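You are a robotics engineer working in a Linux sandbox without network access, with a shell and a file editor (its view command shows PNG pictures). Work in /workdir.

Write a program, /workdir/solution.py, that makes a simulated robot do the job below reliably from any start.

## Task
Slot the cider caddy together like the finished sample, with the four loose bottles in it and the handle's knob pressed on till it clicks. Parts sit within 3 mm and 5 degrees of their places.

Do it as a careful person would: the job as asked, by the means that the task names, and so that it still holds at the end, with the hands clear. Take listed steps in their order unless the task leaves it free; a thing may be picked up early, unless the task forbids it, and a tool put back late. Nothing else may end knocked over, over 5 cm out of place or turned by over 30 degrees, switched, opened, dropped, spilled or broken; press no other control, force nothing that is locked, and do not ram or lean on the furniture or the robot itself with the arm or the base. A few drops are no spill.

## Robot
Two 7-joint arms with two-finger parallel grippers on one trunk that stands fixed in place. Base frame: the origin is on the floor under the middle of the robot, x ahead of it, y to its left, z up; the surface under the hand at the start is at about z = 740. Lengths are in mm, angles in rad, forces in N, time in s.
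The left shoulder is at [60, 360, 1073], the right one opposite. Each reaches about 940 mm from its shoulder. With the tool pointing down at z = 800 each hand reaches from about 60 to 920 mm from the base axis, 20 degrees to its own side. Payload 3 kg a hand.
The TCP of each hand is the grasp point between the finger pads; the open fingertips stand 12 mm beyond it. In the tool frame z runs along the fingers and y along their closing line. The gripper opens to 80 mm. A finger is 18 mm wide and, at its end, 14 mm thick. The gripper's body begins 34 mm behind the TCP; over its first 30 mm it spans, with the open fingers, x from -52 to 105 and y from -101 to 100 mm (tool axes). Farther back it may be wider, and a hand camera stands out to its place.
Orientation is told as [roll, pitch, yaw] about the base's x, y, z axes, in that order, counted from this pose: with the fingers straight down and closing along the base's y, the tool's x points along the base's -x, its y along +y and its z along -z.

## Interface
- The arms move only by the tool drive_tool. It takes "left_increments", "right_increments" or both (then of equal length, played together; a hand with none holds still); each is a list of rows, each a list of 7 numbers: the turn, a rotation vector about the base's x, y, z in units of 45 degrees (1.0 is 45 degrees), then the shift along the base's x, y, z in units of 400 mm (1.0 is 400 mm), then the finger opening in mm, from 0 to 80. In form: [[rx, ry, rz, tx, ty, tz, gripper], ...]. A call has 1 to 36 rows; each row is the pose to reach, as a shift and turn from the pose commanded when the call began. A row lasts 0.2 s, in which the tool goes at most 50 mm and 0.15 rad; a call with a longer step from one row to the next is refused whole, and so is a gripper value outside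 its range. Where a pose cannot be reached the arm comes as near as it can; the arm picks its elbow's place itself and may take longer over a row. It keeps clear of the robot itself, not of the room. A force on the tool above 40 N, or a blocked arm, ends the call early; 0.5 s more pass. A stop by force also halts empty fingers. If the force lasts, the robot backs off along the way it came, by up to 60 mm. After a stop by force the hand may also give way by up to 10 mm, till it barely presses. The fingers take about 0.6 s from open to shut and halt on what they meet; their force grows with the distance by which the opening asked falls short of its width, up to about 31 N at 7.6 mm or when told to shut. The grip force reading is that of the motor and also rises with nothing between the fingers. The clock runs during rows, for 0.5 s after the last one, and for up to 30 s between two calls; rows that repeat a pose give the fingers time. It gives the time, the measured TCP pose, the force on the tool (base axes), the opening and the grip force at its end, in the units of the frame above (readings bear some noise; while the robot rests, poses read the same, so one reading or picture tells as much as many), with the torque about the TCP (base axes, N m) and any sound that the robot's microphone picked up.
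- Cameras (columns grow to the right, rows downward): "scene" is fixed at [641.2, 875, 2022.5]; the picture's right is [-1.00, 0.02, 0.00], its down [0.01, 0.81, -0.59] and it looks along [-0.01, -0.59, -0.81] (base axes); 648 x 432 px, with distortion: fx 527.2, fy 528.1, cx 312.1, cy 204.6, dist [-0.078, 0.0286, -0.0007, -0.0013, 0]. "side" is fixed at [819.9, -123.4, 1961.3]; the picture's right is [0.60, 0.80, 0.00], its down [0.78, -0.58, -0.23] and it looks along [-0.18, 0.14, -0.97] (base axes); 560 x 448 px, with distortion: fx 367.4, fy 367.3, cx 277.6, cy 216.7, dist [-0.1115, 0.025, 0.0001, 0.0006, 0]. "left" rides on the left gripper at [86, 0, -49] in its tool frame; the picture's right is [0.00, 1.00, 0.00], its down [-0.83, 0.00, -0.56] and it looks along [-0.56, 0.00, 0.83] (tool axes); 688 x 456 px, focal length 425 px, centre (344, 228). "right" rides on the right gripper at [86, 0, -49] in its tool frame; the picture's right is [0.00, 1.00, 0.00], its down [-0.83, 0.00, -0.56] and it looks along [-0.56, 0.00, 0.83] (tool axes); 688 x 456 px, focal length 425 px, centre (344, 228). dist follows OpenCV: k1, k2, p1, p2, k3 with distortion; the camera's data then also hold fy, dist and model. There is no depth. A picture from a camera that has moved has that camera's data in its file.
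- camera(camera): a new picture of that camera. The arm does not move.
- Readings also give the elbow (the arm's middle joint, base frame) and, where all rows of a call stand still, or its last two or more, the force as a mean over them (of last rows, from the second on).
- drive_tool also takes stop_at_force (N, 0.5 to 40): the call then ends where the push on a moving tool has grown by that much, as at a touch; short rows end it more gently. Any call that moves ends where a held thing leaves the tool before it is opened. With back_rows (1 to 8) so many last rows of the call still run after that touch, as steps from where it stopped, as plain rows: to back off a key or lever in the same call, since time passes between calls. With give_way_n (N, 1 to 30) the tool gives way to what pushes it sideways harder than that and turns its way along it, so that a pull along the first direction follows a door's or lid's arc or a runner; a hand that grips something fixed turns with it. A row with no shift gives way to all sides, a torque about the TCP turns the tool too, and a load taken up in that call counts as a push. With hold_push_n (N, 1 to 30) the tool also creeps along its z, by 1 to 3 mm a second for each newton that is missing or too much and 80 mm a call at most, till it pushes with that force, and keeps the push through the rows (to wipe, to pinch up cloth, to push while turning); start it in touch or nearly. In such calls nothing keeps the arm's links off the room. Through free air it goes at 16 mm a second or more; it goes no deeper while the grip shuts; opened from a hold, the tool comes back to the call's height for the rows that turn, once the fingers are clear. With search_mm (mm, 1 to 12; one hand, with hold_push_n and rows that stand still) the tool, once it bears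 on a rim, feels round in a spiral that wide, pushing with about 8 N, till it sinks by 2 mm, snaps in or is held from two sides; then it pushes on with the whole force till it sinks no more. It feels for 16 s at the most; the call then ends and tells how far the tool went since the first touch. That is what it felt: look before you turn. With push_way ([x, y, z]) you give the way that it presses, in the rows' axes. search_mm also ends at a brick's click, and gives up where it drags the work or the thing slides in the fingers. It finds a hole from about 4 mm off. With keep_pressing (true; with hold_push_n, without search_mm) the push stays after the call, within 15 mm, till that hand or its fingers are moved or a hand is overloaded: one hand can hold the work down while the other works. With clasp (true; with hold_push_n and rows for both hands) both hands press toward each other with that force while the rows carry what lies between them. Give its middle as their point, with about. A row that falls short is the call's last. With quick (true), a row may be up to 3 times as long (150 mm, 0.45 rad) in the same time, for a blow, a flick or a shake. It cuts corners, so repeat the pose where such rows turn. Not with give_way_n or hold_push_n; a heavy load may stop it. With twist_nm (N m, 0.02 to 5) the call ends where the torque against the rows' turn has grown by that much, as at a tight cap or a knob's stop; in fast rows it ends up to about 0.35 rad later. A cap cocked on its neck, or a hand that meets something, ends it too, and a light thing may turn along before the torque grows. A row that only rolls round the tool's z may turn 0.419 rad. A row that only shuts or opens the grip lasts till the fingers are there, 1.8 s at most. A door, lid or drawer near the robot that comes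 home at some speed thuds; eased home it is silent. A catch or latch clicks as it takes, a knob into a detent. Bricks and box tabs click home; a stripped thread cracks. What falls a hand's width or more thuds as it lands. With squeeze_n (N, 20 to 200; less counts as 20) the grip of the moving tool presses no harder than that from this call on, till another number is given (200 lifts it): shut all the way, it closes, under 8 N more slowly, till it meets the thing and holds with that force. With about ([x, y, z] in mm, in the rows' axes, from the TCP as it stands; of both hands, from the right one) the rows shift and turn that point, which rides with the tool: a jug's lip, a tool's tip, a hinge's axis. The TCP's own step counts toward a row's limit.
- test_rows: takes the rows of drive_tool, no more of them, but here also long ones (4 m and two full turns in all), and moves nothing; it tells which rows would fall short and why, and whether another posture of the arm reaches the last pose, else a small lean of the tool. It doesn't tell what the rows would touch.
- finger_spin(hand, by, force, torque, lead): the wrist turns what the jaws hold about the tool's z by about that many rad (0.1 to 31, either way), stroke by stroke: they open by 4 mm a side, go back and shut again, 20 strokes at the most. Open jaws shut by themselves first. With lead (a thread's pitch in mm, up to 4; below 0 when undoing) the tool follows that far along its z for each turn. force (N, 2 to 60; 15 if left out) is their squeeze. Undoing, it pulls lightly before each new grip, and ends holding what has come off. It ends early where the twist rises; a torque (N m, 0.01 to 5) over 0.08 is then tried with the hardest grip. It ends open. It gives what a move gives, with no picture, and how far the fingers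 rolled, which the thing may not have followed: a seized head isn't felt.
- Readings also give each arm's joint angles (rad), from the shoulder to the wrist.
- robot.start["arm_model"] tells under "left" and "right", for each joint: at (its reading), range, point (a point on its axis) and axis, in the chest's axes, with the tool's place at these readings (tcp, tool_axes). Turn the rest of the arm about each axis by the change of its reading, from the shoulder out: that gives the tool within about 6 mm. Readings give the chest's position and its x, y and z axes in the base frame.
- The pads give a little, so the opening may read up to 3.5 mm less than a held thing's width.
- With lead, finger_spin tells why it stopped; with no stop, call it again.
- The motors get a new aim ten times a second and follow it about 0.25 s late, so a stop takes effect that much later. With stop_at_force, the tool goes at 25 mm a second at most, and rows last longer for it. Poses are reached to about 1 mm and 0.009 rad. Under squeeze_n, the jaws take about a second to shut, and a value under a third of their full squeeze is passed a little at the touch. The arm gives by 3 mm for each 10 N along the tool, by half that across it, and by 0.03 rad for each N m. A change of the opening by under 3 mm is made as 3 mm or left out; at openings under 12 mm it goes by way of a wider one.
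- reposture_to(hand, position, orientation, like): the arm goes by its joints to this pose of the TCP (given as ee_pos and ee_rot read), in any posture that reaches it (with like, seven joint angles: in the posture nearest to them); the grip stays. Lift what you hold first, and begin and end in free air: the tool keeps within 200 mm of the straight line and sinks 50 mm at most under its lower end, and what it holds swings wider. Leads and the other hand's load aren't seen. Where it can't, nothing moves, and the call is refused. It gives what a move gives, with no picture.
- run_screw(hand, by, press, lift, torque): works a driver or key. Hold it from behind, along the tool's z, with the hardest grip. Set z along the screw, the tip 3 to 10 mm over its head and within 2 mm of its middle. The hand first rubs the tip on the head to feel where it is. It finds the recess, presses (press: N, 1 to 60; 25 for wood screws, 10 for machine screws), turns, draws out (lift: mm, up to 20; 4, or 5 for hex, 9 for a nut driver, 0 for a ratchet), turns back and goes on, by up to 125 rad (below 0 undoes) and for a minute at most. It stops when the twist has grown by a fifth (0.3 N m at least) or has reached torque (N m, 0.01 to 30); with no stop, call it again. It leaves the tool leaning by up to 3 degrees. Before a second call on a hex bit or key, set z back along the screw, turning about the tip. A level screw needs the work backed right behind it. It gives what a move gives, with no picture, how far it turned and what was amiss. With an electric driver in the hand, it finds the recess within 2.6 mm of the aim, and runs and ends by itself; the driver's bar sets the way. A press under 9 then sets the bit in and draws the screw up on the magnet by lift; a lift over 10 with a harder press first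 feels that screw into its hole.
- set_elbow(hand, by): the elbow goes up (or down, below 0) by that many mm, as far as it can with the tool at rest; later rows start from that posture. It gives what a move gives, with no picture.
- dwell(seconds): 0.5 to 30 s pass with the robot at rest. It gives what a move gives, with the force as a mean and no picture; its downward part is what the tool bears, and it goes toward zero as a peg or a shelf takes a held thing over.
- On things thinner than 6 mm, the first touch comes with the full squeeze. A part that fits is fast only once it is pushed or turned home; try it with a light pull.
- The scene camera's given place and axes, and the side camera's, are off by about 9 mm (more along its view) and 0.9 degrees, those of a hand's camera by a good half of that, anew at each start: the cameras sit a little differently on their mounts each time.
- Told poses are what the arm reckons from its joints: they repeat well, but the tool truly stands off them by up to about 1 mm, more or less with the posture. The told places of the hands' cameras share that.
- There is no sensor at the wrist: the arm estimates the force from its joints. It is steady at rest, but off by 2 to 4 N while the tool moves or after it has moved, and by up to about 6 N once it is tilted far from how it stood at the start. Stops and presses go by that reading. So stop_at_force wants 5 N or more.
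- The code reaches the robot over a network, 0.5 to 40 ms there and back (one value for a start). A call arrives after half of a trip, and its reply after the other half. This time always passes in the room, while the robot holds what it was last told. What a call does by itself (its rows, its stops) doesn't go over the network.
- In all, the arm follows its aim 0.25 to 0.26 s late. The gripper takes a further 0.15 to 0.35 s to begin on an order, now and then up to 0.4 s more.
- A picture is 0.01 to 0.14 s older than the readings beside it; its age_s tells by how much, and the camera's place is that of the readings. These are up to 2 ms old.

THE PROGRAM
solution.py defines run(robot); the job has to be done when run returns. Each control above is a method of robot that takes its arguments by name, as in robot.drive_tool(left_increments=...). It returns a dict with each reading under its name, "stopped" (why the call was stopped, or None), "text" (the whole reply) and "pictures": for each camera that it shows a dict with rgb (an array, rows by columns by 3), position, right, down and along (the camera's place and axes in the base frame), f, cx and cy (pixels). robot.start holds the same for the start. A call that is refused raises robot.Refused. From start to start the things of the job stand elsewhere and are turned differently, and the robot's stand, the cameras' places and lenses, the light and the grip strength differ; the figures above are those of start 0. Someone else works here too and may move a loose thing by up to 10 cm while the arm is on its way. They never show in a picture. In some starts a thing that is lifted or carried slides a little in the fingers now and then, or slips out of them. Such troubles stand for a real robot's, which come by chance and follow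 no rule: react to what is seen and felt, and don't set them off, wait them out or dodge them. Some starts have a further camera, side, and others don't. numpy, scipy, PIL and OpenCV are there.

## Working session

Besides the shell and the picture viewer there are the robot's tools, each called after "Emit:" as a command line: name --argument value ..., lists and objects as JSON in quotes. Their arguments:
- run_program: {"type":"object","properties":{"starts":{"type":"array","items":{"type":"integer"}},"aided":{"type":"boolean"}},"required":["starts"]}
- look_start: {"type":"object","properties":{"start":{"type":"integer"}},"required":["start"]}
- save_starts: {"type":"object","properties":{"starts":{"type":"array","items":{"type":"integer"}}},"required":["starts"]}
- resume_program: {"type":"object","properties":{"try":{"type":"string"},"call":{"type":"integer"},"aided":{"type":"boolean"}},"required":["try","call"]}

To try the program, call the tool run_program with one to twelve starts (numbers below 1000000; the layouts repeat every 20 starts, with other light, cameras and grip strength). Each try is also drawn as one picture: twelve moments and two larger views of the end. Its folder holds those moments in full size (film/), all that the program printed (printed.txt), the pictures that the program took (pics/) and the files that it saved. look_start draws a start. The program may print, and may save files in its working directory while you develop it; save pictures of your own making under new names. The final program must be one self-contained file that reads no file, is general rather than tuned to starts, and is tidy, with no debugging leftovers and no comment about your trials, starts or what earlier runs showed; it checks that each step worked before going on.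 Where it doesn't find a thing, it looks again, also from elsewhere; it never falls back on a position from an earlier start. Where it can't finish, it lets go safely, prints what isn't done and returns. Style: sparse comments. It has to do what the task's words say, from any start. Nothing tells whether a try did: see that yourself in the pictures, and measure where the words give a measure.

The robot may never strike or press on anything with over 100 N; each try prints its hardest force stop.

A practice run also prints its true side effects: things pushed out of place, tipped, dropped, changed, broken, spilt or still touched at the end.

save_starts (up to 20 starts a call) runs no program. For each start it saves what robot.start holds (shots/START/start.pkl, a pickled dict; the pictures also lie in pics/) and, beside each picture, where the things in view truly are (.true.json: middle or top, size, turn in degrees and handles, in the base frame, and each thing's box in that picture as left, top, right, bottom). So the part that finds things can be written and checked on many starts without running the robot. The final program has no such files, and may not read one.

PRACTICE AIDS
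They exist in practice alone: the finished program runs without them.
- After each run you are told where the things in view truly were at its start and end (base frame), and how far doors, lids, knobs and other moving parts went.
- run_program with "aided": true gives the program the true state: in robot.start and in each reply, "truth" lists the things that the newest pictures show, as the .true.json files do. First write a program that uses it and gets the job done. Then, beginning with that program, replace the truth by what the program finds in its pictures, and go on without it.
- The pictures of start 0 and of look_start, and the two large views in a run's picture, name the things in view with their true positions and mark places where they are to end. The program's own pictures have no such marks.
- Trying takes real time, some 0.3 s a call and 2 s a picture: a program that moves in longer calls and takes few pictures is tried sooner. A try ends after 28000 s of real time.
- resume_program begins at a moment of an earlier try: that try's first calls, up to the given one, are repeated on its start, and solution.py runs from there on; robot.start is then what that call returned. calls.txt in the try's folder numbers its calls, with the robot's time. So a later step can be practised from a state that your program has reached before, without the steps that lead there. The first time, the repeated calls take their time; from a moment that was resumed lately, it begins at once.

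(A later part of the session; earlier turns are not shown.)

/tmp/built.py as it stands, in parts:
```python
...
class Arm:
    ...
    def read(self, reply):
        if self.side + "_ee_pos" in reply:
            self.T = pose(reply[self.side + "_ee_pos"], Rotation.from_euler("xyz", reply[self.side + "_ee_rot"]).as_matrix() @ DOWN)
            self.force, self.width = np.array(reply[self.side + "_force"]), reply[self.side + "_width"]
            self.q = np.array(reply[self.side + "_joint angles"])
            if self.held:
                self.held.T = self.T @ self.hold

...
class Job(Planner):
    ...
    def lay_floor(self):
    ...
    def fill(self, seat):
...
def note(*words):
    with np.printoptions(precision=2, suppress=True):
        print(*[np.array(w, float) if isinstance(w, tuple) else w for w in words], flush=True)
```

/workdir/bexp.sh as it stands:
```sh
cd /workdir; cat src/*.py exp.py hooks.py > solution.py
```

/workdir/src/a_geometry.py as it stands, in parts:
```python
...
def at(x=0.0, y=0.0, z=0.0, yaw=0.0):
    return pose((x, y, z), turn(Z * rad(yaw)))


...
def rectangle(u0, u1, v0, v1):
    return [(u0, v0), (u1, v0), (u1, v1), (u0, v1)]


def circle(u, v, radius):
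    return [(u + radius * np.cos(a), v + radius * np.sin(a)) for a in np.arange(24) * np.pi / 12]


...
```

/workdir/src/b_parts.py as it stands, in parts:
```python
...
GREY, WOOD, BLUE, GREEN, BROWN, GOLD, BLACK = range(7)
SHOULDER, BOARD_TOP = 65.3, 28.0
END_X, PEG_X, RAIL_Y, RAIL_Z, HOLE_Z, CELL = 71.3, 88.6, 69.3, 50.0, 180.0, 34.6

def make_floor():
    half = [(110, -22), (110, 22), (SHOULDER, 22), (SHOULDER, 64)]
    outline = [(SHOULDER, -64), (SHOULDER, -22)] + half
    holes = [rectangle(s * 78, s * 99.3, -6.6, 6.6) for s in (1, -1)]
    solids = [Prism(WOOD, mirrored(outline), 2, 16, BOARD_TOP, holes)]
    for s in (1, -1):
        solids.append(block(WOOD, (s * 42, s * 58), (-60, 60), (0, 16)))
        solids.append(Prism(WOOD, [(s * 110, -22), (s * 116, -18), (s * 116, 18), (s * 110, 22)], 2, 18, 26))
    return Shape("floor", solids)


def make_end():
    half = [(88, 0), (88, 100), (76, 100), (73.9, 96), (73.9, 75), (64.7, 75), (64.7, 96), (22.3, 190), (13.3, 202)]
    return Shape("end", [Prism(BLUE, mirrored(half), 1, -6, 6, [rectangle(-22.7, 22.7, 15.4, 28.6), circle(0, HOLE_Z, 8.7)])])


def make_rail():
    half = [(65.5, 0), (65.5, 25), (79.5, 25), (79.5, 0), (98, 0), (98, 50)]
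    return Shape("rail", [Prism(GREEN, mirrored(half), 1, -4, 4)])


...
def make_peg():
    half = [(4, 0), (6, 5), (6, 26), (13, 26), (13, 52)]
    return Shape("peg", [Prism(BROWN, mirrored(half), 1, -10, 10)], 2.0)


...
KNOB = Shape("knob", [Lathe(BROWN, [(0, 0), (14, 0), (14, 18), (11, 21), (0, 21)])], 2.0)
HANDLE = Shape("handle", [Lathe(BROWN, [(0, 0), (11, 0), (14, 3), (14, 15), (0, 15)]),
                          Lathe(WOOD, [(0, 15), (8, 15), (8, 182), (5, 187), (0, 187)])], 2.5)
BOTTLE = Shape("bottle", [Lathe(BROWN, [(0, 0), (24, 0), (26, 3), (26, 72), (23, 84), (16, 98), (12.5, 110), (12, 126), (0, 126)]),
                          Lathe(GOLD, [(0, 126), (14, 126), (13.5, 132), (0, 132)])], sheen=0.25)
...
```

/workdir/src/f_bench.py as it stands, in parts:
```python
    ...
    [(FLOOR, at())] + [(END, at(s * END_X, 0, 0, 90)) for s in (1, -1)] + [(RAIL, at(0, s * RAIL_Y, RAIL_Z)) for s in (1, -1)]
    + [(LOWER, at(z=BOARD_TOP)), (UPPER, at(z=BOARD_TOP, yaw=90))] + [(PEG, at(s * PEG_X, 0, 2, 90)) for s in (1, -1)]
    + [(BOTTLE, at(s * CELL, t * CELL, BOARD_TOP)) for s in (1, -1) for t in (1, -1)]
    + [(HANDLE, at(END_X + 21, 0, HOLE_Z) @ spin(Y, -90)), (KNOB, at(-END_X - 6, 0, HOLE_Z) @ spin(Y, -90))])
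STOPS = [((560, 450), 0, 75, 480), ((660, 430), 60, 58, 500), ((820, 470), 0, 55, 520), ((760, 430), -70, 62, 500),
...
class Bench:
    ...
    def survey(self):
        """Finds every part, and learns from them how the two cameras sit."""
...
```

```bash
cd /workdir && cat src/h_job.py src/z_note.py exp.py hooks.py dev.py
```

```text
# ---------------------------------------------------------------- the job

class Lost(Trouble):
    """A thing is not where it was thought to be."""

    def __init__(self, thing):
        super().__init__(f"the {thing.name} is not where it was")
        self.thing = thing


class Seat:
    """A place in the caddy, in the floor's frame; a part comes in by the offsets in way."""

    def __init__(self, shape, T, way, anchors=()):
        self.shape, self.T, self.way, self.anchors = shape, T, np.array(way, float), anchors
        self.thing = None


def make_seats():
    seats = {}
    for shape, T in ASSEMBLED[1:]:
        side = np.sign(T[0, 3])
        way = {LOWER: [(0, 0, 10)], UPPER: [(0, 0, 68)], END: [(60 * side, 0, 7)], PEG: [(0, 0, 33)], RAIL: [(0, 0, 58)],
               BOTTLE: [(0, 0, 82)], HANDLE: [(181, 0, 0), (39, 0, 0)], KNOB: [(-28, 0, 0)]}[shape]
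        seats.setdefault(shape, []).append(Seat(shape, T, way))
    for shape, anchor in ((UPPER, LOWER), (RAIL, END), (HANDLE, END), (KNOB, HANDLE)):
        for seat in seats[shape]:
            seat.anchors = seats[anchor]
    return [seat for shape in (LOWER, UPPER, END, PEG, RAIL, BOTTLE, HANDLE, KNOB) for seat in seats[shape]]


def nearest_twin(shape, T, like):
    """The same pose of a part, labelled so that it is turned as little as possible from like."""
    D = inv(T) @ like
    yaw = np.degrees(np.arctan2(D[1, 0] - D[0, 1], D[0, 0] + D[1, 1]))
    return T @ at(yaw=yaw if shape.round else 180 * round(yaw / 180))


def swing(a, b):
    """The least turn that takes the direction a to b."""
    axis = np.cross(unit(a), unit(b))
    return turn(unit(axis) * np.arctan2(norm(axis), unit(a) @ unit(b)))


ON_TABLE = spread(8, 0.6, 0.5, 5)
IN_HAND = np.r_[5, 0.4, 5, rad([0.7, 5, 0.7])]
UP = np.array([[0, 0, 25.0]])


class Job(Planner):
    def __init__(self, robot):
        super().__init__(robot)
        self.seats, self.floor, self.site = make_seats(), None, None

    def caddy(self):
        return [self.floor] + [seat.thing for seat in self.seats if seat.thing]

    def loose(self, shape):
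        return [t for t in super().loose(shape) if all(t is not seat.thing for seat in self.seats)]

    def goal(self, seat):
        """Where a part has to go, given how the parts that take it stand."""
        T = self.floor.T @ seat.T
        anchors = [a for a in seat.anchors if a.thing]
        if len(anchors) == 1:
            return anchors[0].thing.T @ inv(anchors[0].T) @ seat.T
        if len(anchors) == 2:
            joints = [np.r_[a.T[0, 3], seat.T[1, 3], seat.T[2, 3] + 40 * (seat.shape is RAIL)] for a in anchors]
            planned = apply(self.floor.T, joints)
            found = np.array([apply(a.thing.T @ inv(a.T), joint) for a, joint in zip(anchors, joints)])
            R = swing(planned[0] - planned[1], found[0] - found[1])
            k = slice(0, 1) if seat.shape is HANDLE else slice(0, 2)
            return pose(found[k].mean(0) + R @ (T[:3, 3] - planned[k].mean(0)), R @ T[:3, :3])
        return T

    def way(self, seat):
        return seat.way @ (self.goal(seat) @ inv(seat.T))[:3, :3].T

    def park(self, *arms):
        for arm in arms:
            try:
                arm.park()
            except NoWay:
                arm.other.park()
                arm.park()

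    def spot_check(self, thing, views):
        """Refits a resting thing; it is lost if it does not show there."""
        before = thing.T
        for reaches in ((8, 5, 3, 2), (30, 20, 12, 7, 4, 2)):
            quality = fit({thing: FIXED}, views, self.things, reaches, [([thing], pose(thing.middle), ON_TABLE)])
            note("spot", thing.name, quality[thing], step_between(before, thing.T))
            if merit(quality, [thing]) > (0.35 if thing.shape is BOTTLE else 0.5):
                return gap(before, thing.T)
            thing.T = before
        raise Lost(thing)

    def take_hold(self, arm, thing, grasp):
        """Looks from above the thing, goes down and shuts the fingers on it."""
        arm.travel(backed(thing.T @ grasp.T, 75), grasp.opening)
        for back in (75, 40):
            arm.move(backed(thing.T @ grasp.T, back), speed=16)
            shift, degrees = self.spot_check(thing, [arm.snap()])
            if shift > 12 or degrees > 12:
                raise Trouble(f"the {thing.name} had moved")
        tool = thing.T @ grasp.T
        arm.settle(backed(tool, 24))
        if arm.feel((tool - arm.T)[:3, 3], 7):
            raise Lost(thing)
        arm.grip(0)
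        note("grip", thing.name, arm.width, step_between(tool, arm.T))
        if not -4.5 < arm.width - grasp.width < 1.5:
            raise Lost(thing)
        pad = inv(arm.T) @ tool @ at(z=PAD)
        squared = pose(pad[:3, 3] * [1, 0, 1], swing(pad[:3, 1], Y) @ pad[:3, :3])
        arm.take(thing, squared @ at(z=-PAD) @ inv(grasp.T), grasp)

    def pick(self, thing, plan):
        arm = plan.arm
        self.park(arm.other)
        thing.T = thing.T @ plan.taken
        self.take_hold(arm, thing, plan.grasp)
        arm.move(shifted(arm.T, 40 * Z), speed=10)

    def watch(self, arm, views, extra=None):
        """Refits the caddy and what the arm holds, trusting this arm's own camera for where they are."""
        members = self.caddy() if self.floor is not arm.held else []
        if members:
            level = at(*self.floor.p[:2], TABLE, heading(self.floor.T)) @ inv(self.floor.T)
            for thing in members:
                thing.T = level @ thing.T
        free = {t: FIXED if t is self.floor else spread(0.8, 0.5, 0.3) for t in members if t.shape is not BOTTLE}
        free.update(extra or {})
        slack = {v: spread(0.25, 0.04) if v.mount is arm.mount else spread(1.2, 0.2) for v in views}
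        groups = [(members, self.floor.T, spread(5, 0.15, 0.6, 2))]
        if arm.held:
            free[arm.held] = FIXED
            groups.append(([arm.held], arm.T @ at(z=PAD), IN_HAND))
        before = {t: t.T for t in [*members, *free]}
        for reaches in ((8, 5, 3, 2), (28, 18, 11, 7, 4, 2)):
            for thing, T in before.items():
                thing.T = T
            quality = fit(free, views, self.things, reaches, groups, slack=slack)
            frame = [t for t in members if t in free]
            note("watch", *[f"{t.name} {quality[t][0]:.2f}/{quality[t][1]} {np.round(step_between(before[t], t.T) * [1, 1, 1, 57, 57, 57], 1)}" for t in [self.floor, arm.held, *(extra or ())] if t])
            if (not members or merit(quality, frame) > 0.5) and (not arm.held or merit(quality, [arm.held]) > 0.4):
                if arm.held:
                    arm.hold = inv(arm.T) @ arm.held.T
                return quality
        for thing, T in before.items():
            thing.T = T
        raise Trouble("the pictures do not show the work as expected")

    def let_go(self, arm):
        arm.release()
        arm.move(backed(arm.T, 30), speed=8)
        arm.move(backed(arm.T, 45), speed=20)

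    def set_down(self, arm, goal):
        """Stands what the arm holds on the table."""
        thing = arm.held
        arm.travel(shifted(goal @ inv(arm.hold), 25 * Z))
        arm.settle(shifted(goal @ inv(arm.hold), 8 * Z))
        arm.feel(-18 * Z, 6, 1.5)
        self.let_go(arm)
        thing.T = at(*thing.p[:2], TABLE, heading(thing.T))
        self.spot_check(thing, [arm.snap()])

    def shift(self, thing, onward=None):
        """Moves a thing to a free spot; with onward (goal, way), to one from which it can go there."""
        near = thing.p if onward is None else np.array([580, 0.5 * (thing.p[1] + onward[0][1, 3]), TABLE])
        for spot in self.spots(thing, self.site, near)[:14]:
            for yaw in (0,) if thing.shape.round else (0, 40, -40, 90):
                goal = at(*spot, yaw)
                if onward and self.plan(Thing(thing.shape, goal), *onward, ignored=[thing]).cost > 7:
                    continue
                plan = self.plan(thing, goal, UP)
                if plan.arm:
                    note("shift", thing.name, spot, yaw, plan.arm.side, plan.cost)
                    self.pick(thing, plan)
                    return self.set_down(plan.arm, goal @ plan.put)
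        raise Trouble(f"no way to move the {thing.name}")

    def lay_floor(self):
        floor = self.floor = self.loose(FLOOR)[0]
        for site in self.sites(floor)[:40:2]:
            stays = gap(nearest_twin(FLOOR, floor.T, site), site)[0] < 3 and abs(wrap(heading(floor.T) - heading(site), 180)) < 2
            crowd = [t for t in self.small() if self.in_the_way(t, site)]
            if stays or self.plan(floor, site, UP, crowd).arm:
                break
        else:
            raise Trouble("no room to build the caddy")
        self.site = site
        note("site", site[:3, 3], heading(site), stays, [t.name for t in crowd])
        for thing in crowd:
            self.shift(thing)
        if not stays:
            plan = self.plan(floor, site, UP)
            if not plan.arm:
                raise Trouble("no way to move the floor")
            self.pick(floor, plan)
            self.set_down(plan.arm, site @ plan.put)
        floor.T = nearest_twin(FLOOR, floor.T, site)

    def tool_for(self, arm, seat, twin, step):
        return shifted(self.goal(seat) @ twin, step) @ inv(arm.hold)

    def line_up(self, arm, seat, twin, station):
        """Brings the held part to a station on its way in, by what both cameras show."""
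        for _ in range(3):
            self.watch(arm, [arm.snap(), arm.other.snap()])
            tool = self.tool_for(arm, seat, twin, self.way(seat)[station])
            shift, degrees = gap(arm.held.T, tool @ arm.hold)
            arm.settle(tool)
            if shift < 2 and degrees < 1:
                return

    def send_watcher(self, arm, seat, twin):
        tools = [self.tool_for(arm, seat, twin, step) for step in (*self.way(seat), 0 * Z)]
        tools.append(backed(tools[-1], 75))
        focus = [arm.held, Thing(seat.shape, self.goal(seat))]
        self.approach(arm.other, focus, 190 + 0.8 * seat.shape.radius, facing=arm.T[:3, 1],
                      keep_off=list(zip(tools, arm.chain.solve(tools)[0])))

    def insert(self, arm, seat, twin):
        """Takes the held part in from its first station; returns how far short of home it stopped."""
        for station in range(len(seat.way)):
            if station and arm.feel((self.tool_for(arm, seat, twin, self.way(seat)[station]) - arm.T)[:3, 3], 7):
                break
            self.line_up(arm, seat, twin, station)
        else:
            home = (self.tool_for(arm, seat, twin, 0 * Z) - arm.T)[:3, 3]
            if seat.shape is END:
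                arm.feel(-11 * Z, 6, 1.0)
                note("touch", arm.held.p, arm.force)
                arm.settle(shifted(self.tool_for(arm, seat, twin, self.way(seat)[0]), Z * (arm.T - self.tool_for(arm, seat, twin, self.way(seat)[0]))[2, 3] + 0.2 * Z))
                home = (self.tool_for(arm, seat, twin, 0 * Z) - arm.T)[:3, 3] * [1, 1, 0]
            stopped = arm.feel(home + 0.6 * unit(home), 7, 2.5)
            note("pushed", stopped, arm.force, step_between(self.goal(seat) @ twin, arm.held.T))
        return (arm.held.p - self.goal(seat)[:3, 3]) @ unit(self.way(seat)[-1])

    def error(self, seat):
        """How far a part is from its place in the caddy: mm and degrees."""
        place = self.floor.T @ seat.T
        T = nearest_twin(seat.shape, seat.thing.T, place)
        return norm(apply(T, seat.shape.middle) - apply(place, seat.shape.middle)), gap(T, place)[1]

    def fill(self, seat):
        onward = self.goal(seat), self.way(seat)
        for _ in range(2):
            plan, thing = min(((self.plan(t, *onward), t) for t in self.loose(seat.shape)), key=lambda choice: choice[0].cost)
            if plan.cost < 7:
                break
            self.shift(min(self.loose(seat.shape), key=lambda t: norm(t.p - onward[0][:3, 3])), onward)
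        else:
            raise Trouble(f"no way to bring the {thing.name} to its place")
        arm = plan.arm
        note("fill", thing.name, arm.side, round(plan.cost, 1), plan.grasp.T[:3, 3], plan.grasp.T[:3, 2])
        self.pick(thing, plan)
        way = self.way(seat)[0]
        arm.travel(self.tool_for(arm, seat, plan.put, way + 12 * (Z if seat.shape is END else unit(way))))
        self.send_watcher(arm, seat, plan.put)
        short = self.insert(arm, seat, plan.put)
        if short > 3:
            raise Trouble(f"the {thing.name} did not go home")
        self.let_go(arm)
        seat.thing = thing
        thing.T = nearest_twin(seat.shape, thing.T, self.goal(seat))
        self.watch(arm, [arm.snap(), arm.other.snap()], {thing: spread(4, 3, 3)})
        note("placed", thing.name, self.error(seat), step_between(self.floor.T @ seat.T, thing.T) * [1, 1, 1, 57, 57, 57])
        self.park(arm.other)


def note(*words):
    with np.printoptions(precision=2, suppress=True):
        print(*[np.array(w, float) if isinstance(w, tuple) else w for w in words], flush=True)
def run(robot):
    import pickle,time
    b=Bench(robot)
    t0=time.process_time()
    b.survey()
    print('cpu',time.process_time()-t0)
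    pickle.dump(([(t.name,t.T) for t in b.things],{a.side:a.mount.T for a in b.arms},b.outline),open('world.pkl','wb'))
    for a in b.arms:
        close=[]
        for d in (170,200,230):
            try: close.append(b.glance(a,b.sample[5:7],d,unlike=close))
            except NoWay as e: print(e)
        p=b.sample[0].p+[0,0,88]
        for el in (70,80):
          for yaw in (-20*a.sign,):
            try: a.travel(viewpoint(p,yaw,el,230));a.snap()
            except NoWay as e: print(e)
        a.park()


import pickle as _pk
class _Log:
    def __init__(s,r): s._r=r; s.start=r.start; s.Refused=r.Refused; s.log=[('start',{},s._slim(r.start))]
    def _slim(s,o): return {k:(v if k!='pictures' else {c:{a:b for a,b in p.items() if a!='rgb'} for c,p in v.items()}) for k,v in o.items()}
    def __getattr__(s,n):
        def f(**k):
            try: o=getattr(s._r,n)(**k)
            except s.Refused as e:
                s.log.append((n,dict(k,why=str(e)),None)); raise
            s.log.append((n,k,s._slim(o))); return o
        return f
_run=run
def run(robot):
    r=_Log(robot)
    try: _run(r)
    finally: _pk.dump(r.log,open('log.pkl','wb'))
import sys,os,glob,json,pickle,time
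_src=''.join(open(f).read() for f in sorted(glob.glob('/workdir/src/*.py')))
open('/tmp/built.py','w').write(_src)
exec(compile(_src,'/tmp/built.py','exec'))
np.set_printoptions(precision=2,suppress=True,linewidth=200)
CAM0=pose((86,0,-48.2),turn([-0.468,-0.468,1.5193]))
def toolof(p): return pose(p['position'],np.array([p['right'],p['down'],p['along']]).T)@inv(CAM0)
def truth_things(tr):
    out=[]
    for x in tr:
        n=x['name'];c=x['centre'];T=at(c[0],c[1],x['foot_top_z'][0],x['yaw'])
        if n=='caddy floor': out.append(Thing(FLOOR,T))
        elif n=='caddy end': out.append(Thing(END,T))
        elif n=='caddy rail':
            out.append(Thing(RAIL,T))
            out.append(Thing(RACK,at(c[0],c[1],740,x['yaw']+(0 if c[1]>[y for y in tr if y['name']=='caddy floor'][0]['centre'][1] else 180))))
        elif n=='caddy divider': out.append(Thing(UPPER if x['tilt']>90 else LOWER,T))
        elif n=='locking peg': out.append(Thing(PEG,T))
        elif n=='pear cider bottle': out.append(Thing(BOTTLE,T))
        elif n=='handle knob': out.append(Thing(KNOB,T))
        elif n=='key holder': out.append(Thing(HOLDER,T))
        elif n=='caddy handle':
            out.append(Thing(HANDLE,at(*c,x['yaw'])@spin(X,90)@at(z=-93.5)))
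            out.append(Thing(REST,at(c[0],c[1],740,x['yaw']-90)))
    return out
def truth(s): return truth_things(json.load(open(f'/workdir/shots/{s}/pics/000_scene.true.json'))['things'])
def overlay(view,things,S=2,reach=3,crop=None):
    im=cv2.resize(view.rgb[...,::-1].astype(np.uint8),None,fx=S,fy=S,interpolation=cv2.INTER_CUBIC)
    for t in things:
        e=Edges(view,t,[o for o in things if o is not t],reach)
        if not e.count: continue
        r=e.residuals()
        for q,a,w in zip(view.project(apply(t.T,e.points)),r,e.weights):
            cv2.circle(im,tuple(int(v) for v in (q+.5)*S*4-2),4,(0,255,0) if abs(a)<1.2 and w>.1 else (0,0,255),-1,cv2.LINE_AA,2)
    return im
def tile(ims,out,cols):
    h=max(i.shape[0] for i in ims); w=max(i.shape[1] for i in ims)
    M=np.zeros((-(-len(ims)//cols)*h,cols*w,3),np.uint8)
    for k,i in enumerate(ims): M[k//cols*h:k//cols*h+i.shape[0],k%cols*w:k%cols*w+i.shape[1]]=i
    cv2.imwrite(out,M)
def faces(shape,things,views,reach=3,fold=(0,1),thr=0.12,minw=6):
    keys={};rows=[]
    lathe=isinstance(shape.solids[0],Lathe)
    def key(p,n):
        p=p.copy();n=n.copy()
        if lathe:
            r=np.hypot(*p[:2]);n=np.array([(n[:2]@p[:2])/r,0,n[2]]);p=np.array([r,0,p[2]])
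        for a in fold:
            if p[a]<0: p[a]*=-1;n[a]*=-1
        n=np.round(n,2)+0.
        k=(tuple(n.tolist()),round(float(n@p)*2)/2 if np.abs(n).max()>.99 else ('z',int(p[2]//(10 if lathe else 25))*(10 if lathe else 25)))
        return keys.setdefault(k,len(keys))
    for v in views:
        for t in things:
            if t.shape is not shape: continue
            e=Edges(v,t,[o for o in things if o is not t],reach)
            if not e.count: continue
            r=e.residuals();J=e.slopes()[0][:,:3]
            for i,k in enumerate(e.index):
                n1,n2=shape.n1[k],shape.n2[k]
                if e.weights[i]<.2: continue
                if n1@n2>.95: c=[J[i]@n1/2,J[i]@n2/2]
                else: c=J[i]@np.linalg.pinv(np.array([n1,n2]))
                rows.append((key(shape.points[k],n1),key(shape.points[k],n2),c[0],c[1],r[i],e.weights[i]))
    A=np.zeros((len(rows),len(keys)));r=np.array([x[4] for x in rows]);w0=np.array([x[5] for x in rows])
    for i,x in enumerate(rows): A[i,x[0]]+=x[2];A[i,x[1]]+=x[3]
    d=np.zeros(len(keys))
    for s in (3,2,1,.7,.5,.5):
        w=w0/(1+((r+A@d)/s)**2);H=A.T@(w[:,None]*A)+np.eye(len(keys))*.5;d=-np.linalg.solve(H,A.T@(w*r))
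    sd=np.sqrt(np.diag(np.linalg.inv(H)))
    print('==',shape.name)
    for k,i in sorted(keys.items(),key=lambda x:str(x[0])):
        if abs(d[i])>thr and sd[i]<1/np.sqrt(minw): print('  ',k,'%+.2f +-%.2f'%(d[i],sd[i]*.5))
def readings(o,h): return pose(o[h+'_ee_pos'],Rotation.from_euler('xyz',o[h+'_ee_rot']).as_matrix()@DOWN)
def load(run):
    d=glob.glob(f'/workdir/runs/{run:03d}_*')[0];log=pickle.load(open(d+'/log.pkl','rb'))
    files=[f for f in sorted(glob.glob(d+'/pics/*.png'),key=lambda f:int(os.path.basename(f).split('_')[0])) if '/000_' not in f];out=[];k=0
    for n,kw,o in log:
        if o and 'left_ee_pos' in o: last=o
        if n=='camera':
            h=kw['camera'];p=dict(o['pictures'][h]);p['rgb']=cv2.imread(files[k])[...,::-1].copy();p['file']=os.path.basename(files[k]);k+=1
            p['hand']=h;p['o']=last;p['truth']=o.get('truth');out.append(p)
    return log,out
def loads(run,start):
    d=glob.glob(f'/workdir/runs/{run:03d}_start{start}')[0];log=pickle.load(open(d+'/log.pkl','rb'))
    files=[f for f in sorted(glob.glob(d+'/pics/*.png'),key=lambda f:int(os.path.basename(f).split('_')[0])) if '/000_' not in f];out=[];k=0
    for n,kw,o in log:
        if o and 'left_ee_pos' in o: last=o
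        if n=='camera':
            h=kw['camera'];p=dict(o['pictures'][h]);p['rgb']=cv2.imread(files[k])[...,::-1].copy();p['file']=os.path.basename(files[k]);k+=1
            p['hand']=h;p['o']=last;p['truth']=o.get('truth');out.append(p)
    return log,out
def survey(s):
    log,pics=loads(5 if s<3 else 6,s);m={'left':Mount(),'right':Mount()}
    return [mkview(p,m[p['hand']]) for p in pics],m,pics
PAL=np.array([(128,128,128),(130,200,240),(255,80,0),(0,200,0),(20,40,140),(0,255,255)],np.float32)
def paint(c): return np.clip((c@PAL)/np.maximum(c.sum(2,keepdims=True),1),0,255).astype(np.uint8)
SH={s.name:s for s in (FLOOR,END,RAIL,PEG,RACK,REST,LOWER,UPPER,HOLDER,KNOB,HANDLE,BOTTLE)}
def solved(s):
    vs,m,pics=survey(s);th,ms,sl=pickle.load(open('/workdir/res.pkl','rb'))[s]
    for h in m: m[h].T=ms[h]
    for v,a in zip(vs,sl): v.slack=a
    return vs,m,[Thing(SH[n],T) for n,T in th]
def around(im,view,p,r,S):
    c=(view.project(p)*S).astype(int);im=cv2.copyMakeBorder(im,r,r,r,r,0);c=np.clip(c,0,np.array(im.shape[1::-1])-2*r)
    return im[c[1]:c[1]+2*r,c[0]:c[0]+2*r]

def mkview(p,mount):
    h=p['hand'];o='left' if h=='right' else 'right';T=readings(p['o'],h);U=readings(p['o'],o)
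    v=View(p,T,mount,fingers(BLIND,T,p['o'][h+'_width'])+[Thing(PALM,U)]+fingers(FINGER,U,p['o'][o+'_width']));v.rgb=p['rgb'];v.tool=T;v.file=p['file'];return v
class End(BaseException): pass
class Replay:
    class Refused(Exception): pass
    def __init__(s,run,start,stop=None):
        s.log,pics=loads(run,start);s.pics=iter(pics);s.k=0;s.start=s.log[0][2];s.stop=stop;s.file=None
    def __getattr__(s,n):
        def f(**kw):
            s.k+=1
            if s.k>=len(s.log) or s.k==s.stop: raise End(f'log ends at {s.k}')
            m,_,o=s.log[s.k]
            if m!=n: raise End(f'diverged at {s.k}: {n} vs {m}')
            if o is None: raise s.Refused('x')
            if n=='camera':
                p=next(s.pics);s.file=p['file'];return {'pictures':{kw['camera']:p}}
            return o
        return f
def world(run,s):
    th,ms,ol=pickle.load(open(f'/workdir/runs/{run:03d}_start{s}/world.pkl','rb'));m={h:Mount() for h in ms}
    for h in m: m[h].T=ms[h]
    log,pics=loads(run,s)
    return [mkview(p,m[p['hand']]) for p in pics],[Thing(SH[n],T) for n,T in th],m
def faces_multi(shape,data,**k):
    # merge starts by giving faces() per-view thing lists
    import types
    keys={};rows=[];lathe=shape.round;fold=k.get('fold',(0,1));bz=k.get('bz',10 if lathe else 25)
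    def key(p,n):
        p=p.copy();n=n.copy()
        if lathe:
            r=np.hypot(*p[:2]);n=np.array([(n[:2]@p[:2])/r,0,n[2]]);p=np.array([r,0,p[2]])
        for a in fold:
            if p[a]<0: p[a]*=-1;n[a]*=-1
        n=np.round(n,1 if lathe else 2)+0.
        kk=(tuple(n.tolist()),round(float(n@p)*2)/2 if np.abs(n).max()>.99 and not (lathe and n[0]) else ('z',int(p[2]//bz)*bz))
        return keys.setdefault(kk,len(keys))
    for views,things,free in data:
      for v in views:
        for t in free:
            if t.shape is not shape or not v.faces(t): continue
            e=Edges(v,t,[o for o in things if o is not t],3)
            if not e.count: continue
            r=e.residuals();J=e.slopes()[0][:,:3]
            for i,k_ in enumerate(e.index):
                n1,n2=shape.n1[k_],shape.n2[k_]
                if e.weights[i]<.2: continue
                c=[J[i]@n1/2,J[i]@n2/2] if n1@n2>.95 else J[i]@np.linalg.pinv(np.array([n1,n2]))
                rows.append((key(shape.points[k_],n1),key(shape.points[k_],n2),c[0],c[1],r[i],e.weights[i]))
    A=np.zeros((len(rows),len(keys)));r=np.array([x[4] for x in rows]);w0=np.array([x[5] for x in rows])
    for i,x in enumerate(rows): A[i,x[0]]+=x[2];A[i,x[1]]+=x[3]
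    d=np.zeros(len(keys))
    for s in (3,2,1,.7,.5,.5):
        w=w0/(1+((r+A@d)/s)**2);H=A.T@(w[:,None]*A)+np.eye(len(keys))*.5;d=-np.linalg.solve(H,A.T@(w*r))
    sd=np.sqrt(np.diag(np.linalg.inv(H)))
    print('==',shape.name,'; '.join(f"{k_[0]} {k_[1]} {d[i]:+.1f}" for k_,i in sorted(keys.items(),key=lambda x:str(x[0])) if abs(d[i])>.2 and sd[i]<.3))
```

View /workdir/start0/pics/000_scene.png

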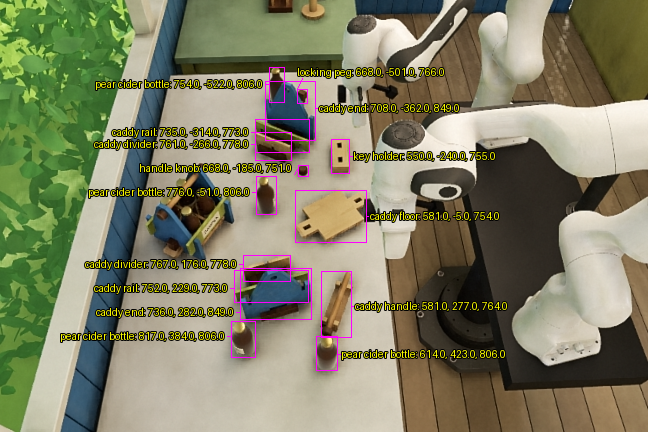

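```bash
cd /workdir && ls runs/008_start13/pics | grep png | tr '\n' ' '; cat mont.py; python3 mont.py v/a.png 3 1 $(ls runs/008_start13/pics/*.png | tail -9); cat shots/0/pics/000_scene.true.json | head -c 2500
```

```text
000_left.png 000_right.png 000_scene.png 000_side.png 008_left.png 011_left.png 015_left.png 018_left.png 022_left.png 025_left.png 028_left.png 032_left.png 035_left.png 042_right.png 046_right.png 049_right.png 053_right.png 056_right.png 060_right.png 063_right.png 067_right.png 070_right.png 078_left.png 082_left.png 085_left.png 094_right.png 097_right.png 101_right.png 110_left.png 113_left.png 116_left.png import sys,cv2,numpy as np
def mont(files,out,cols=2,scale=1.0):
    ims=[cv2.imread(f) for f in files]
    ims=[cv2.resize(i,None,fx=scale,fy=scale,interpolation=cv2.INTER_CUBIC) for i in ims]
    h=max(i.shape[0] for i in ims); w=max(i.shape[1] for i in ims)
    rows=(len(ims)+cols-1)//cols
    M=np.zeros((rows*h,cols*w,3),np.uint8)
    for k,i in enumerate(ims):
        M[k//cols*h:k//cols*h+i.shape[0],k%cols*w:k%cols*w+i.shape[1]]=i
        cv2.putText(M,files[k].split('/')[-1][:-4],(k%cols*w+4,k//cols*h+14),0,0.45,(255,0,255),1)
    cv2.imwrite(out,M)
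if __name__=='__main__':
    mont(sys.argv[4:],sys.argv[1],int(sys.argv[2]),float(sys.argv[3]))
{"time_s": 0.0, "things": [{"name": "caddy floor", "centre": [581.0, -5.0, 754.0], "size": [232.0, 128.0, 28.0], "yaw": 31.0, "tilt": 0, "foot_top_z": [740.0, 768.0], "box": [295, 190, 366, 242]}, {"name": "caddy divider", "centre": [767.0, 176.0, 778.0], "size": [126.0, 8.0, 60.0], "yaw": 16.0, "tilt": 0, "foot_top_z": [748.0, 808.0], "box": [243, 255, 290, 281]}, {"name": "caddy divider", "centre": [761.0, -266.0, 778.0], "size": [126.0, 8.0, 60.0], "yaw": -29.0, "tilt": 180, "foot_top_z": [748.0, 808.0], "box": [255, 132, 291, 160]}, {"name": "caddy end", "centre": [736.0, 282.0, 849.0], "size": [176.0, 12.0, 202.0], "yaw": 16.0, "tilt": 0, "foot_top_z": [748.0, 950.0], "box": [240, 268, 311, 319]}, {"name": "locking peg", "centre": [668.0, -501.0, 766.0], "size": [26.0, 20.0, 52.0], "yaw": 144.0, "tilt": 0, "foot_top_z": [740.0, 792.0], "box": [297, 89, 307, 103]}, {"name": "caddy rail", "centre": [752.0, 229.0, 773.0], "size": [196.0, 8.0, 50.0], "yaw": 16.0, "tilt": 0, "foot_top_z": [748.0, 798.0], "box": [234, 270, 308, 302]}, {"name": "caddy end", "centre": [708.0, -362.0, 849.0], "size": [176.0, 12.0, 202.0], "yaw": -29.0, "tilt": 0, "foot_top_z": [748.0, 950.0], "box": [265, 81, 315, 140]}, {"name": "locking peg", "centre": [677.0, -442.0, 766.0], "size": [26.0, 20.0, 52.0], "yaw": 10.0, "tilt": 0, "foot_top_z": [740.0, 792.0]}, {"name": "caddy rail", "centre": [735.0, -314.0, 773.0], "size": [196.0, 8.0, 50.0], "yaw": -29.0, "tilt": 0, "foot_top_z": [748.0, 798.0], "box": [255, 119, 309, 152]}, {"name": "pear cider bottle", "centre": [614.0, 423.0, 806.0], "size": [52.0, 52.0, 132.0], "yaw": 5.0, "tilt": 0, "foot_top_z": [740.0, 872.0], "box": [316, 336, 337, 370]},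 {"name": "pear cider bottle", "centre": [817.0, 384.0, 806.0], "size": [52.0, 52.0, 132.0], "yaw": 116.0, "tilt": 0, "foot_top_z": [740.0, 872.0], "box": [231, 321, 255, 357]}, {"name": "pear cider bottle", "centre": [754.0, -522.0, 806.0], "size": [52.0, 52.0, 132.0], "yaw": -82.0, "tilt": 0, "foot_top_z": [740.0, 872.0], "box": [269, 67, 284, 102]}, {"name": "pear cider bottle", "centre": [776.0, -51.0, 806.0], "size": [52.0, 52.0, 132.0], "yaw": -56.0, "tilt": 0, "foot_top_z": [740.0, 872.0], "box": [256, 176, 276, 214]}, {"name": "caddy handle", "centre": [581.0, 277.0, 764.0], "size": [28.0, 28.0, 187.0], "yaw": -21.0, "tilt": 90, "foot_top_z": [748.0, 780.0], "box": [321, 271, 351, 337]}, {"name": "handle knob", "centre": [668.0, -185.0, 751.0], "size": [28.0, 28.0, 21.0], "yaw
```

View /workdir/v/a.png

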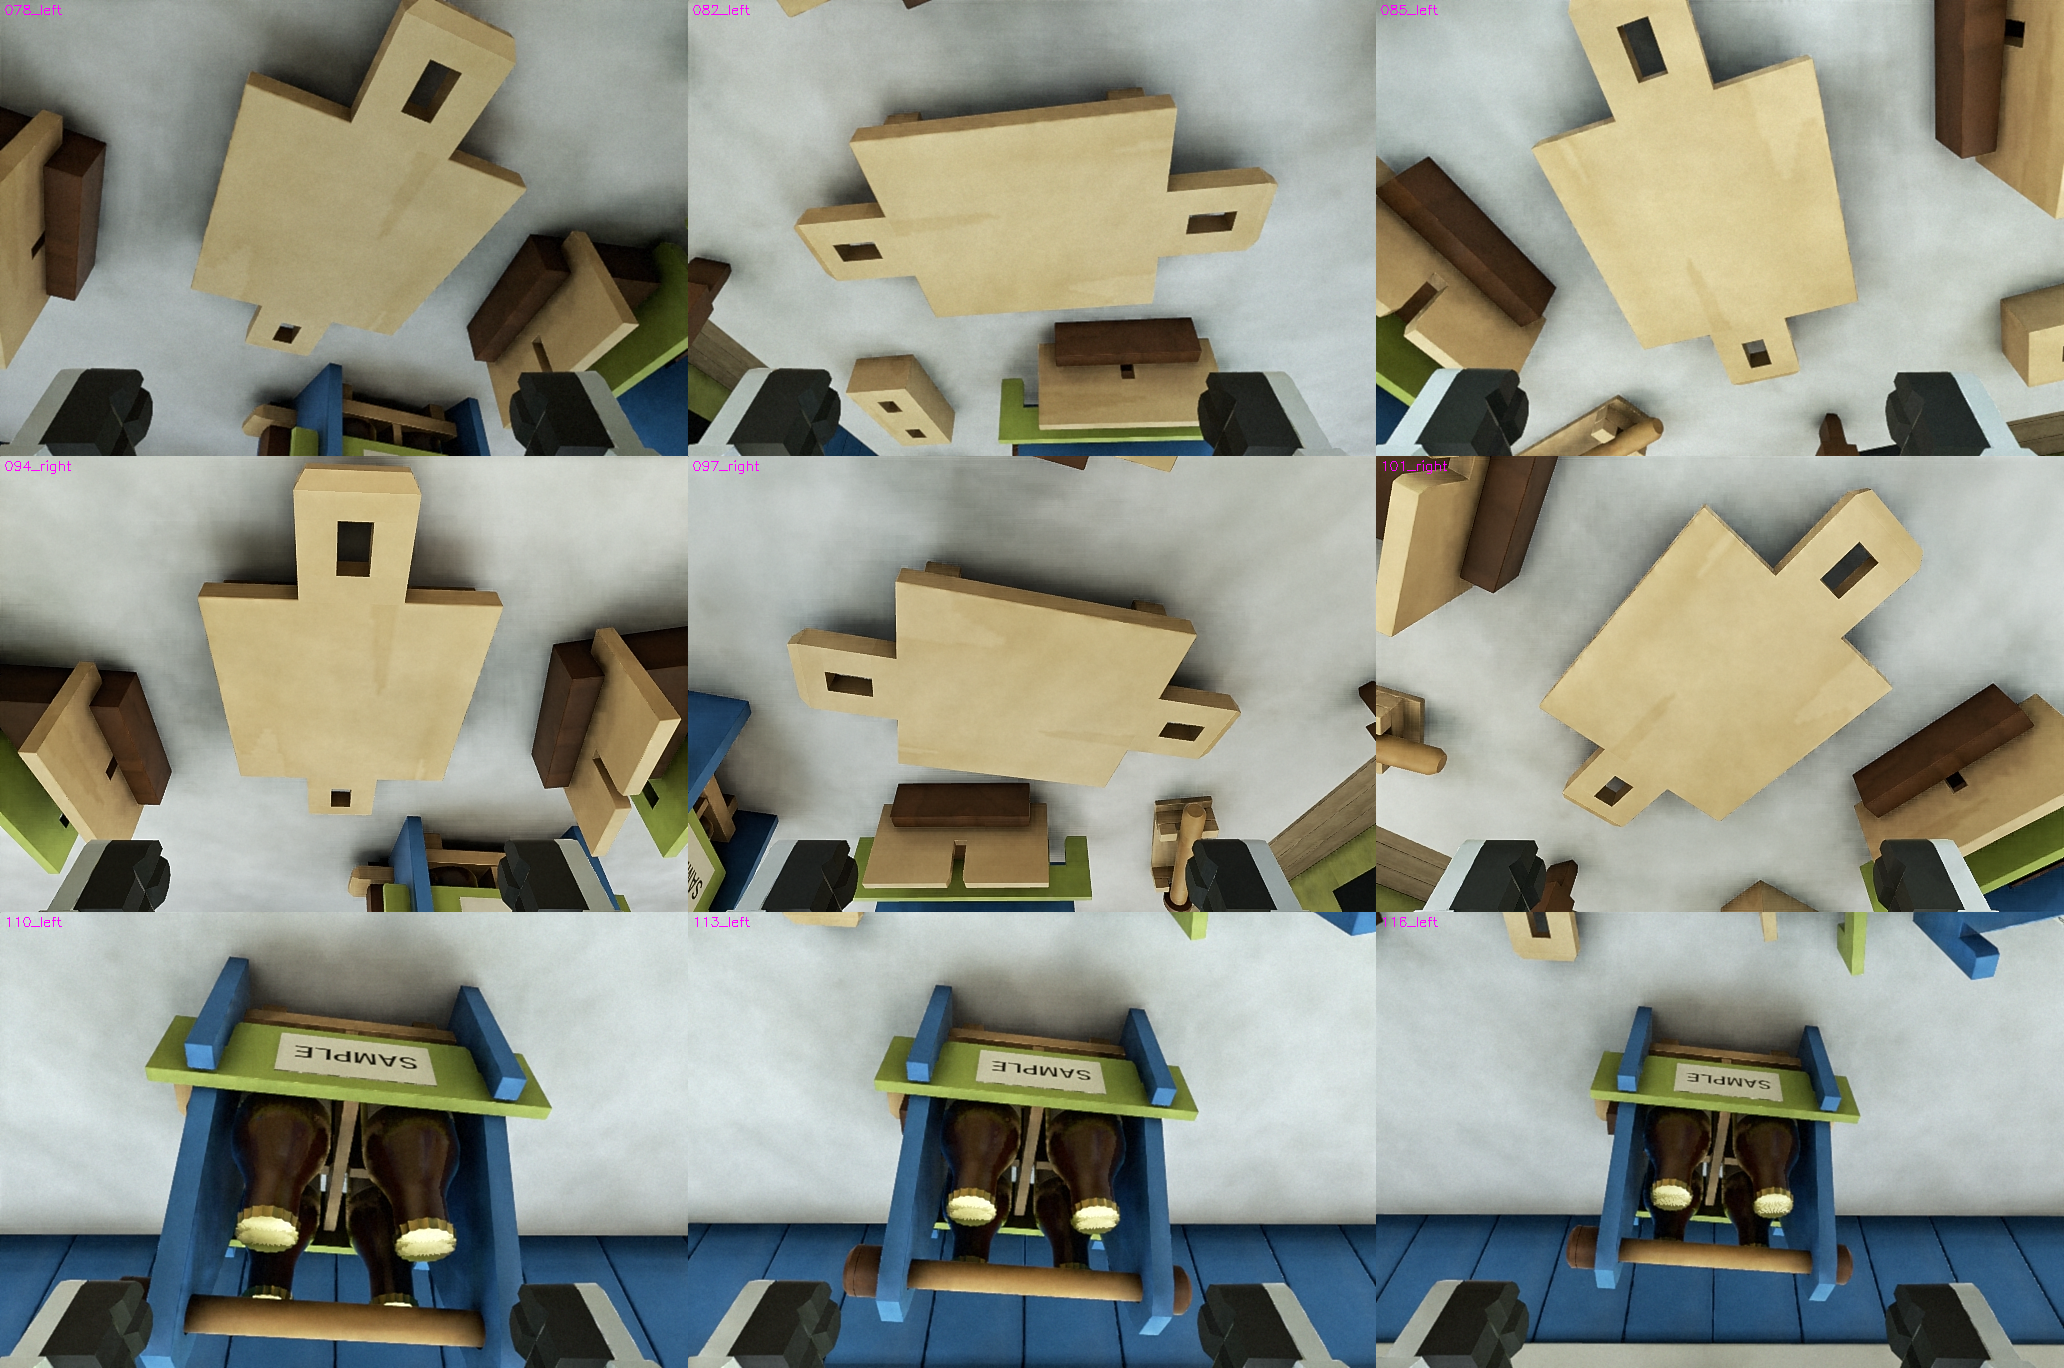

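```bash
cd /workdir && python3 - <<'E'
import re
p='src/b_parts.py';s=open(p).read()
s=s.replace("SHOULDER, BOARD_TOP = 65.3, 28.0","SHOULDER, BOARD_TOP = 65.9, 28.0")
s=s.replace("71.3, 88.6, 69.3, 50.0, 180.0, 34.6","72.3, 88.9, 69.2, 50.0, 180.0, 34.8")
s=s.replace("rectangle(s * 78, s * 99.3, -6.6, 6.6)","rectangle(s * 78.1, s * 99.6, -6.6, 6.6)")
s=s.replace("[(s * 110, -22), (s * 116, -18), (s * 116, 18), (s * 110, 22)], 2, 18, 26)","[(s * 110, -22), (s * 116, -18), (s * 116, 18), (s * 110, 22)], 2, 18.5, 25.5)")
s=s.replace("(22.3, 190), (13.3, 202)]","(22.3, 190), (13.3, 202.3)]").replace("circle(0, HOLE_Z, 8.7)","circle(0, HOLE_Z, 8.6)")
s=s.replace("half = [(65.5, 0), (65.5, 25), (79.5, 25), (79.5, 0), (98, 0), (98, 50)]","half = [(65.5, 0), (65.5, 25), (79.1, 25), (79.1, 0), (98, 0), (98, 50)]")
s=s.replace("half = [(4, 0), (6, 5), (6, 26), (13, 26), (13, 52)]","half = [(4, 0), (6, 5), (6, 25), (12.9, 25), (12.9, 52)]")
s=s.replace("(14, 3), (14, 15), (0, 15)]","(14, 3), (14, 15.8), (0, 15.8)]").replace("[(0, 15), (8, 15), (8, 182)","[(0, 15.8), (8, 15.8), (8, 182)")
s=s.replace("(0, 0), (24, 0), (26, 3), (26, 72), (23, 84), (16, 98), (12.5, 110)","(0, 0), (23.5, 0), (25.5, 3), (25.5, 72), (22.3, 84), (15.3, 98), (12.3, 110)")
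open(p,'w').write(s)
p='src/f_bench.py';s=open(p).read()
s=s.replace("at(s * PEG_X, 0, 2, 90)","at(s * PEG_X, 0, 3, 90)").replace("at(END_X + 21, 0, HOLE_Z)","at(END_X + 22, 0, HOLE_Z)").replace("at(-END_X - 6, 0, HOLE_Z)","at(-END_X - 6.1, 0, HOLE_Z)")
open(p,'w').write(s)
E
cat > exp.py <<'E'
def run(robot):
    import pickle,time,traceback
    b=Job(robot)
    def dump(tag):
        pickle.dump(([(t.name,t.T) for t in b.things],{a.side:a.mount.T for a in b.arms},b.outline),open(tag+'.pkl','wb'))
    try:
        b.survey();dump('world')
        note('cpu',time.process_time(),len(robot.log))
        b.lay_floor()
        for seat in b.seats[:-1]:
            note('cpu',round(time.process_time()),len(robot.log))
            b.fill(seat)
    except Exception:
        traceback.print_exc(limit=-4,file=__import__('sys').stdout)
    dump('end')
E
sh bexp.sh; python3 -c "import solution"
```

```text
(no output)
```

Emit:
run_program --starts '[0]' --aided true

```text
start 0: the program ran to its end; ended at 144 s after 90 calls; force stops 0; side effects: none; picture: runs/009_start0/film.png
truly, at the start (base frame, mm): caddy floor middle [581.0, -5.0, 754.0], turned 31.0 degrees; caddy divider middle [767.0, 176.0, 778.0], turned 16.0 degrees; caddy divider middle [761.0, -266.0, 778.0], turned -29.0 degrees; caddy end middle [736.0, 282.0, 849.0], turned 16.0 degrees; locking peg middle [668.0, -501.0, 766.0], turned 144.0 degrees; caddy rail middle [752.0, 229.0, 773.0], turned 16.0 degrees; caddy end middle [708.0, -362.0, 849.0], turned -29.0 degrees; locking peg middle [677.0, -442.0, 766.0], turned 10.0 degrees; caddy rail middle [735.0, -314.0, 773.0], turned -29.0 degrees; pear cider bottle middle [614.0, 423.0, 806.0], turned 5.0 degrees; pear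 cider bottle middle [817.0, 384.0, 806.0], turned 116.0 degrees; pear cider bottle middle [754.0, -522.0, 806.0], turned -82.0 degrees; pear cider bottle middle [776.0, -51.0, 806.0], turned -56.0 degrees; caddy handle middle [581.0, 277.0, 764.0], turned -21.0 degrees; handle knob middle [668.0, -185.0, 751.0], turned -102.0 degrees; key holder middle [550.0, -240.0, 755.0], turned -90.0 degrees
truly, at the end (base frame, mm): caddy floor middle [581.0, -5.0, 754.0], turned 31.0 degrees; caddy divider middle [767.0, 176.0, 778.0], turned 16.0 degrees; caddy divider middle [761.0, -266.0, 778.0], turned -29.0 degrees; caddy end middle [736.0, 282.0, 849.0], turned 16.0 degrees; locking peg middle [668.0, -501.0, 766.0], turned 144.0 degrees; caddy rail middle [752.0, 229.0, 773.0], turned 16.0 degrees; caddy end middle [708.0, -362.0, 849.0], turned -29.0 degrees; locking peg middle [677.0, -442.0, 766.0], turned 10.0 degrees; caddy rail middle [735.0, -314.0, 773.0], turned -29.0 degrees; pear cider bottle middle [614.0, 423.0, 806.0], turned 5.0 degrees; pear cider bottle middle [817.0, 384.0, 806.0], turned 116.0 degrees; pear cider bottle middle [754.0, -522.0, 806.0], turned -82.0 degrees; pear cider bottle middle [776.0, -51.0, 806.0], turned -56.0 degrees; caddy handle middle [581.0, 277.0, 764.0], turned -21.0 degrees; handle knob middle [668.0, -185.0, 751.0], turned -102.0 degrees
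cpu 27.601557503 91
Traceback (most recent call last):
  File "solution.py", line 1568, in run
    b.lay_floor()
    ~~~~~~~~~~~^^
  File "solution.py", line 1475, in lay_floor
    raise Trouble("no room to build the caddy")
<run_path>.Trouble: no room to build the caddy
```

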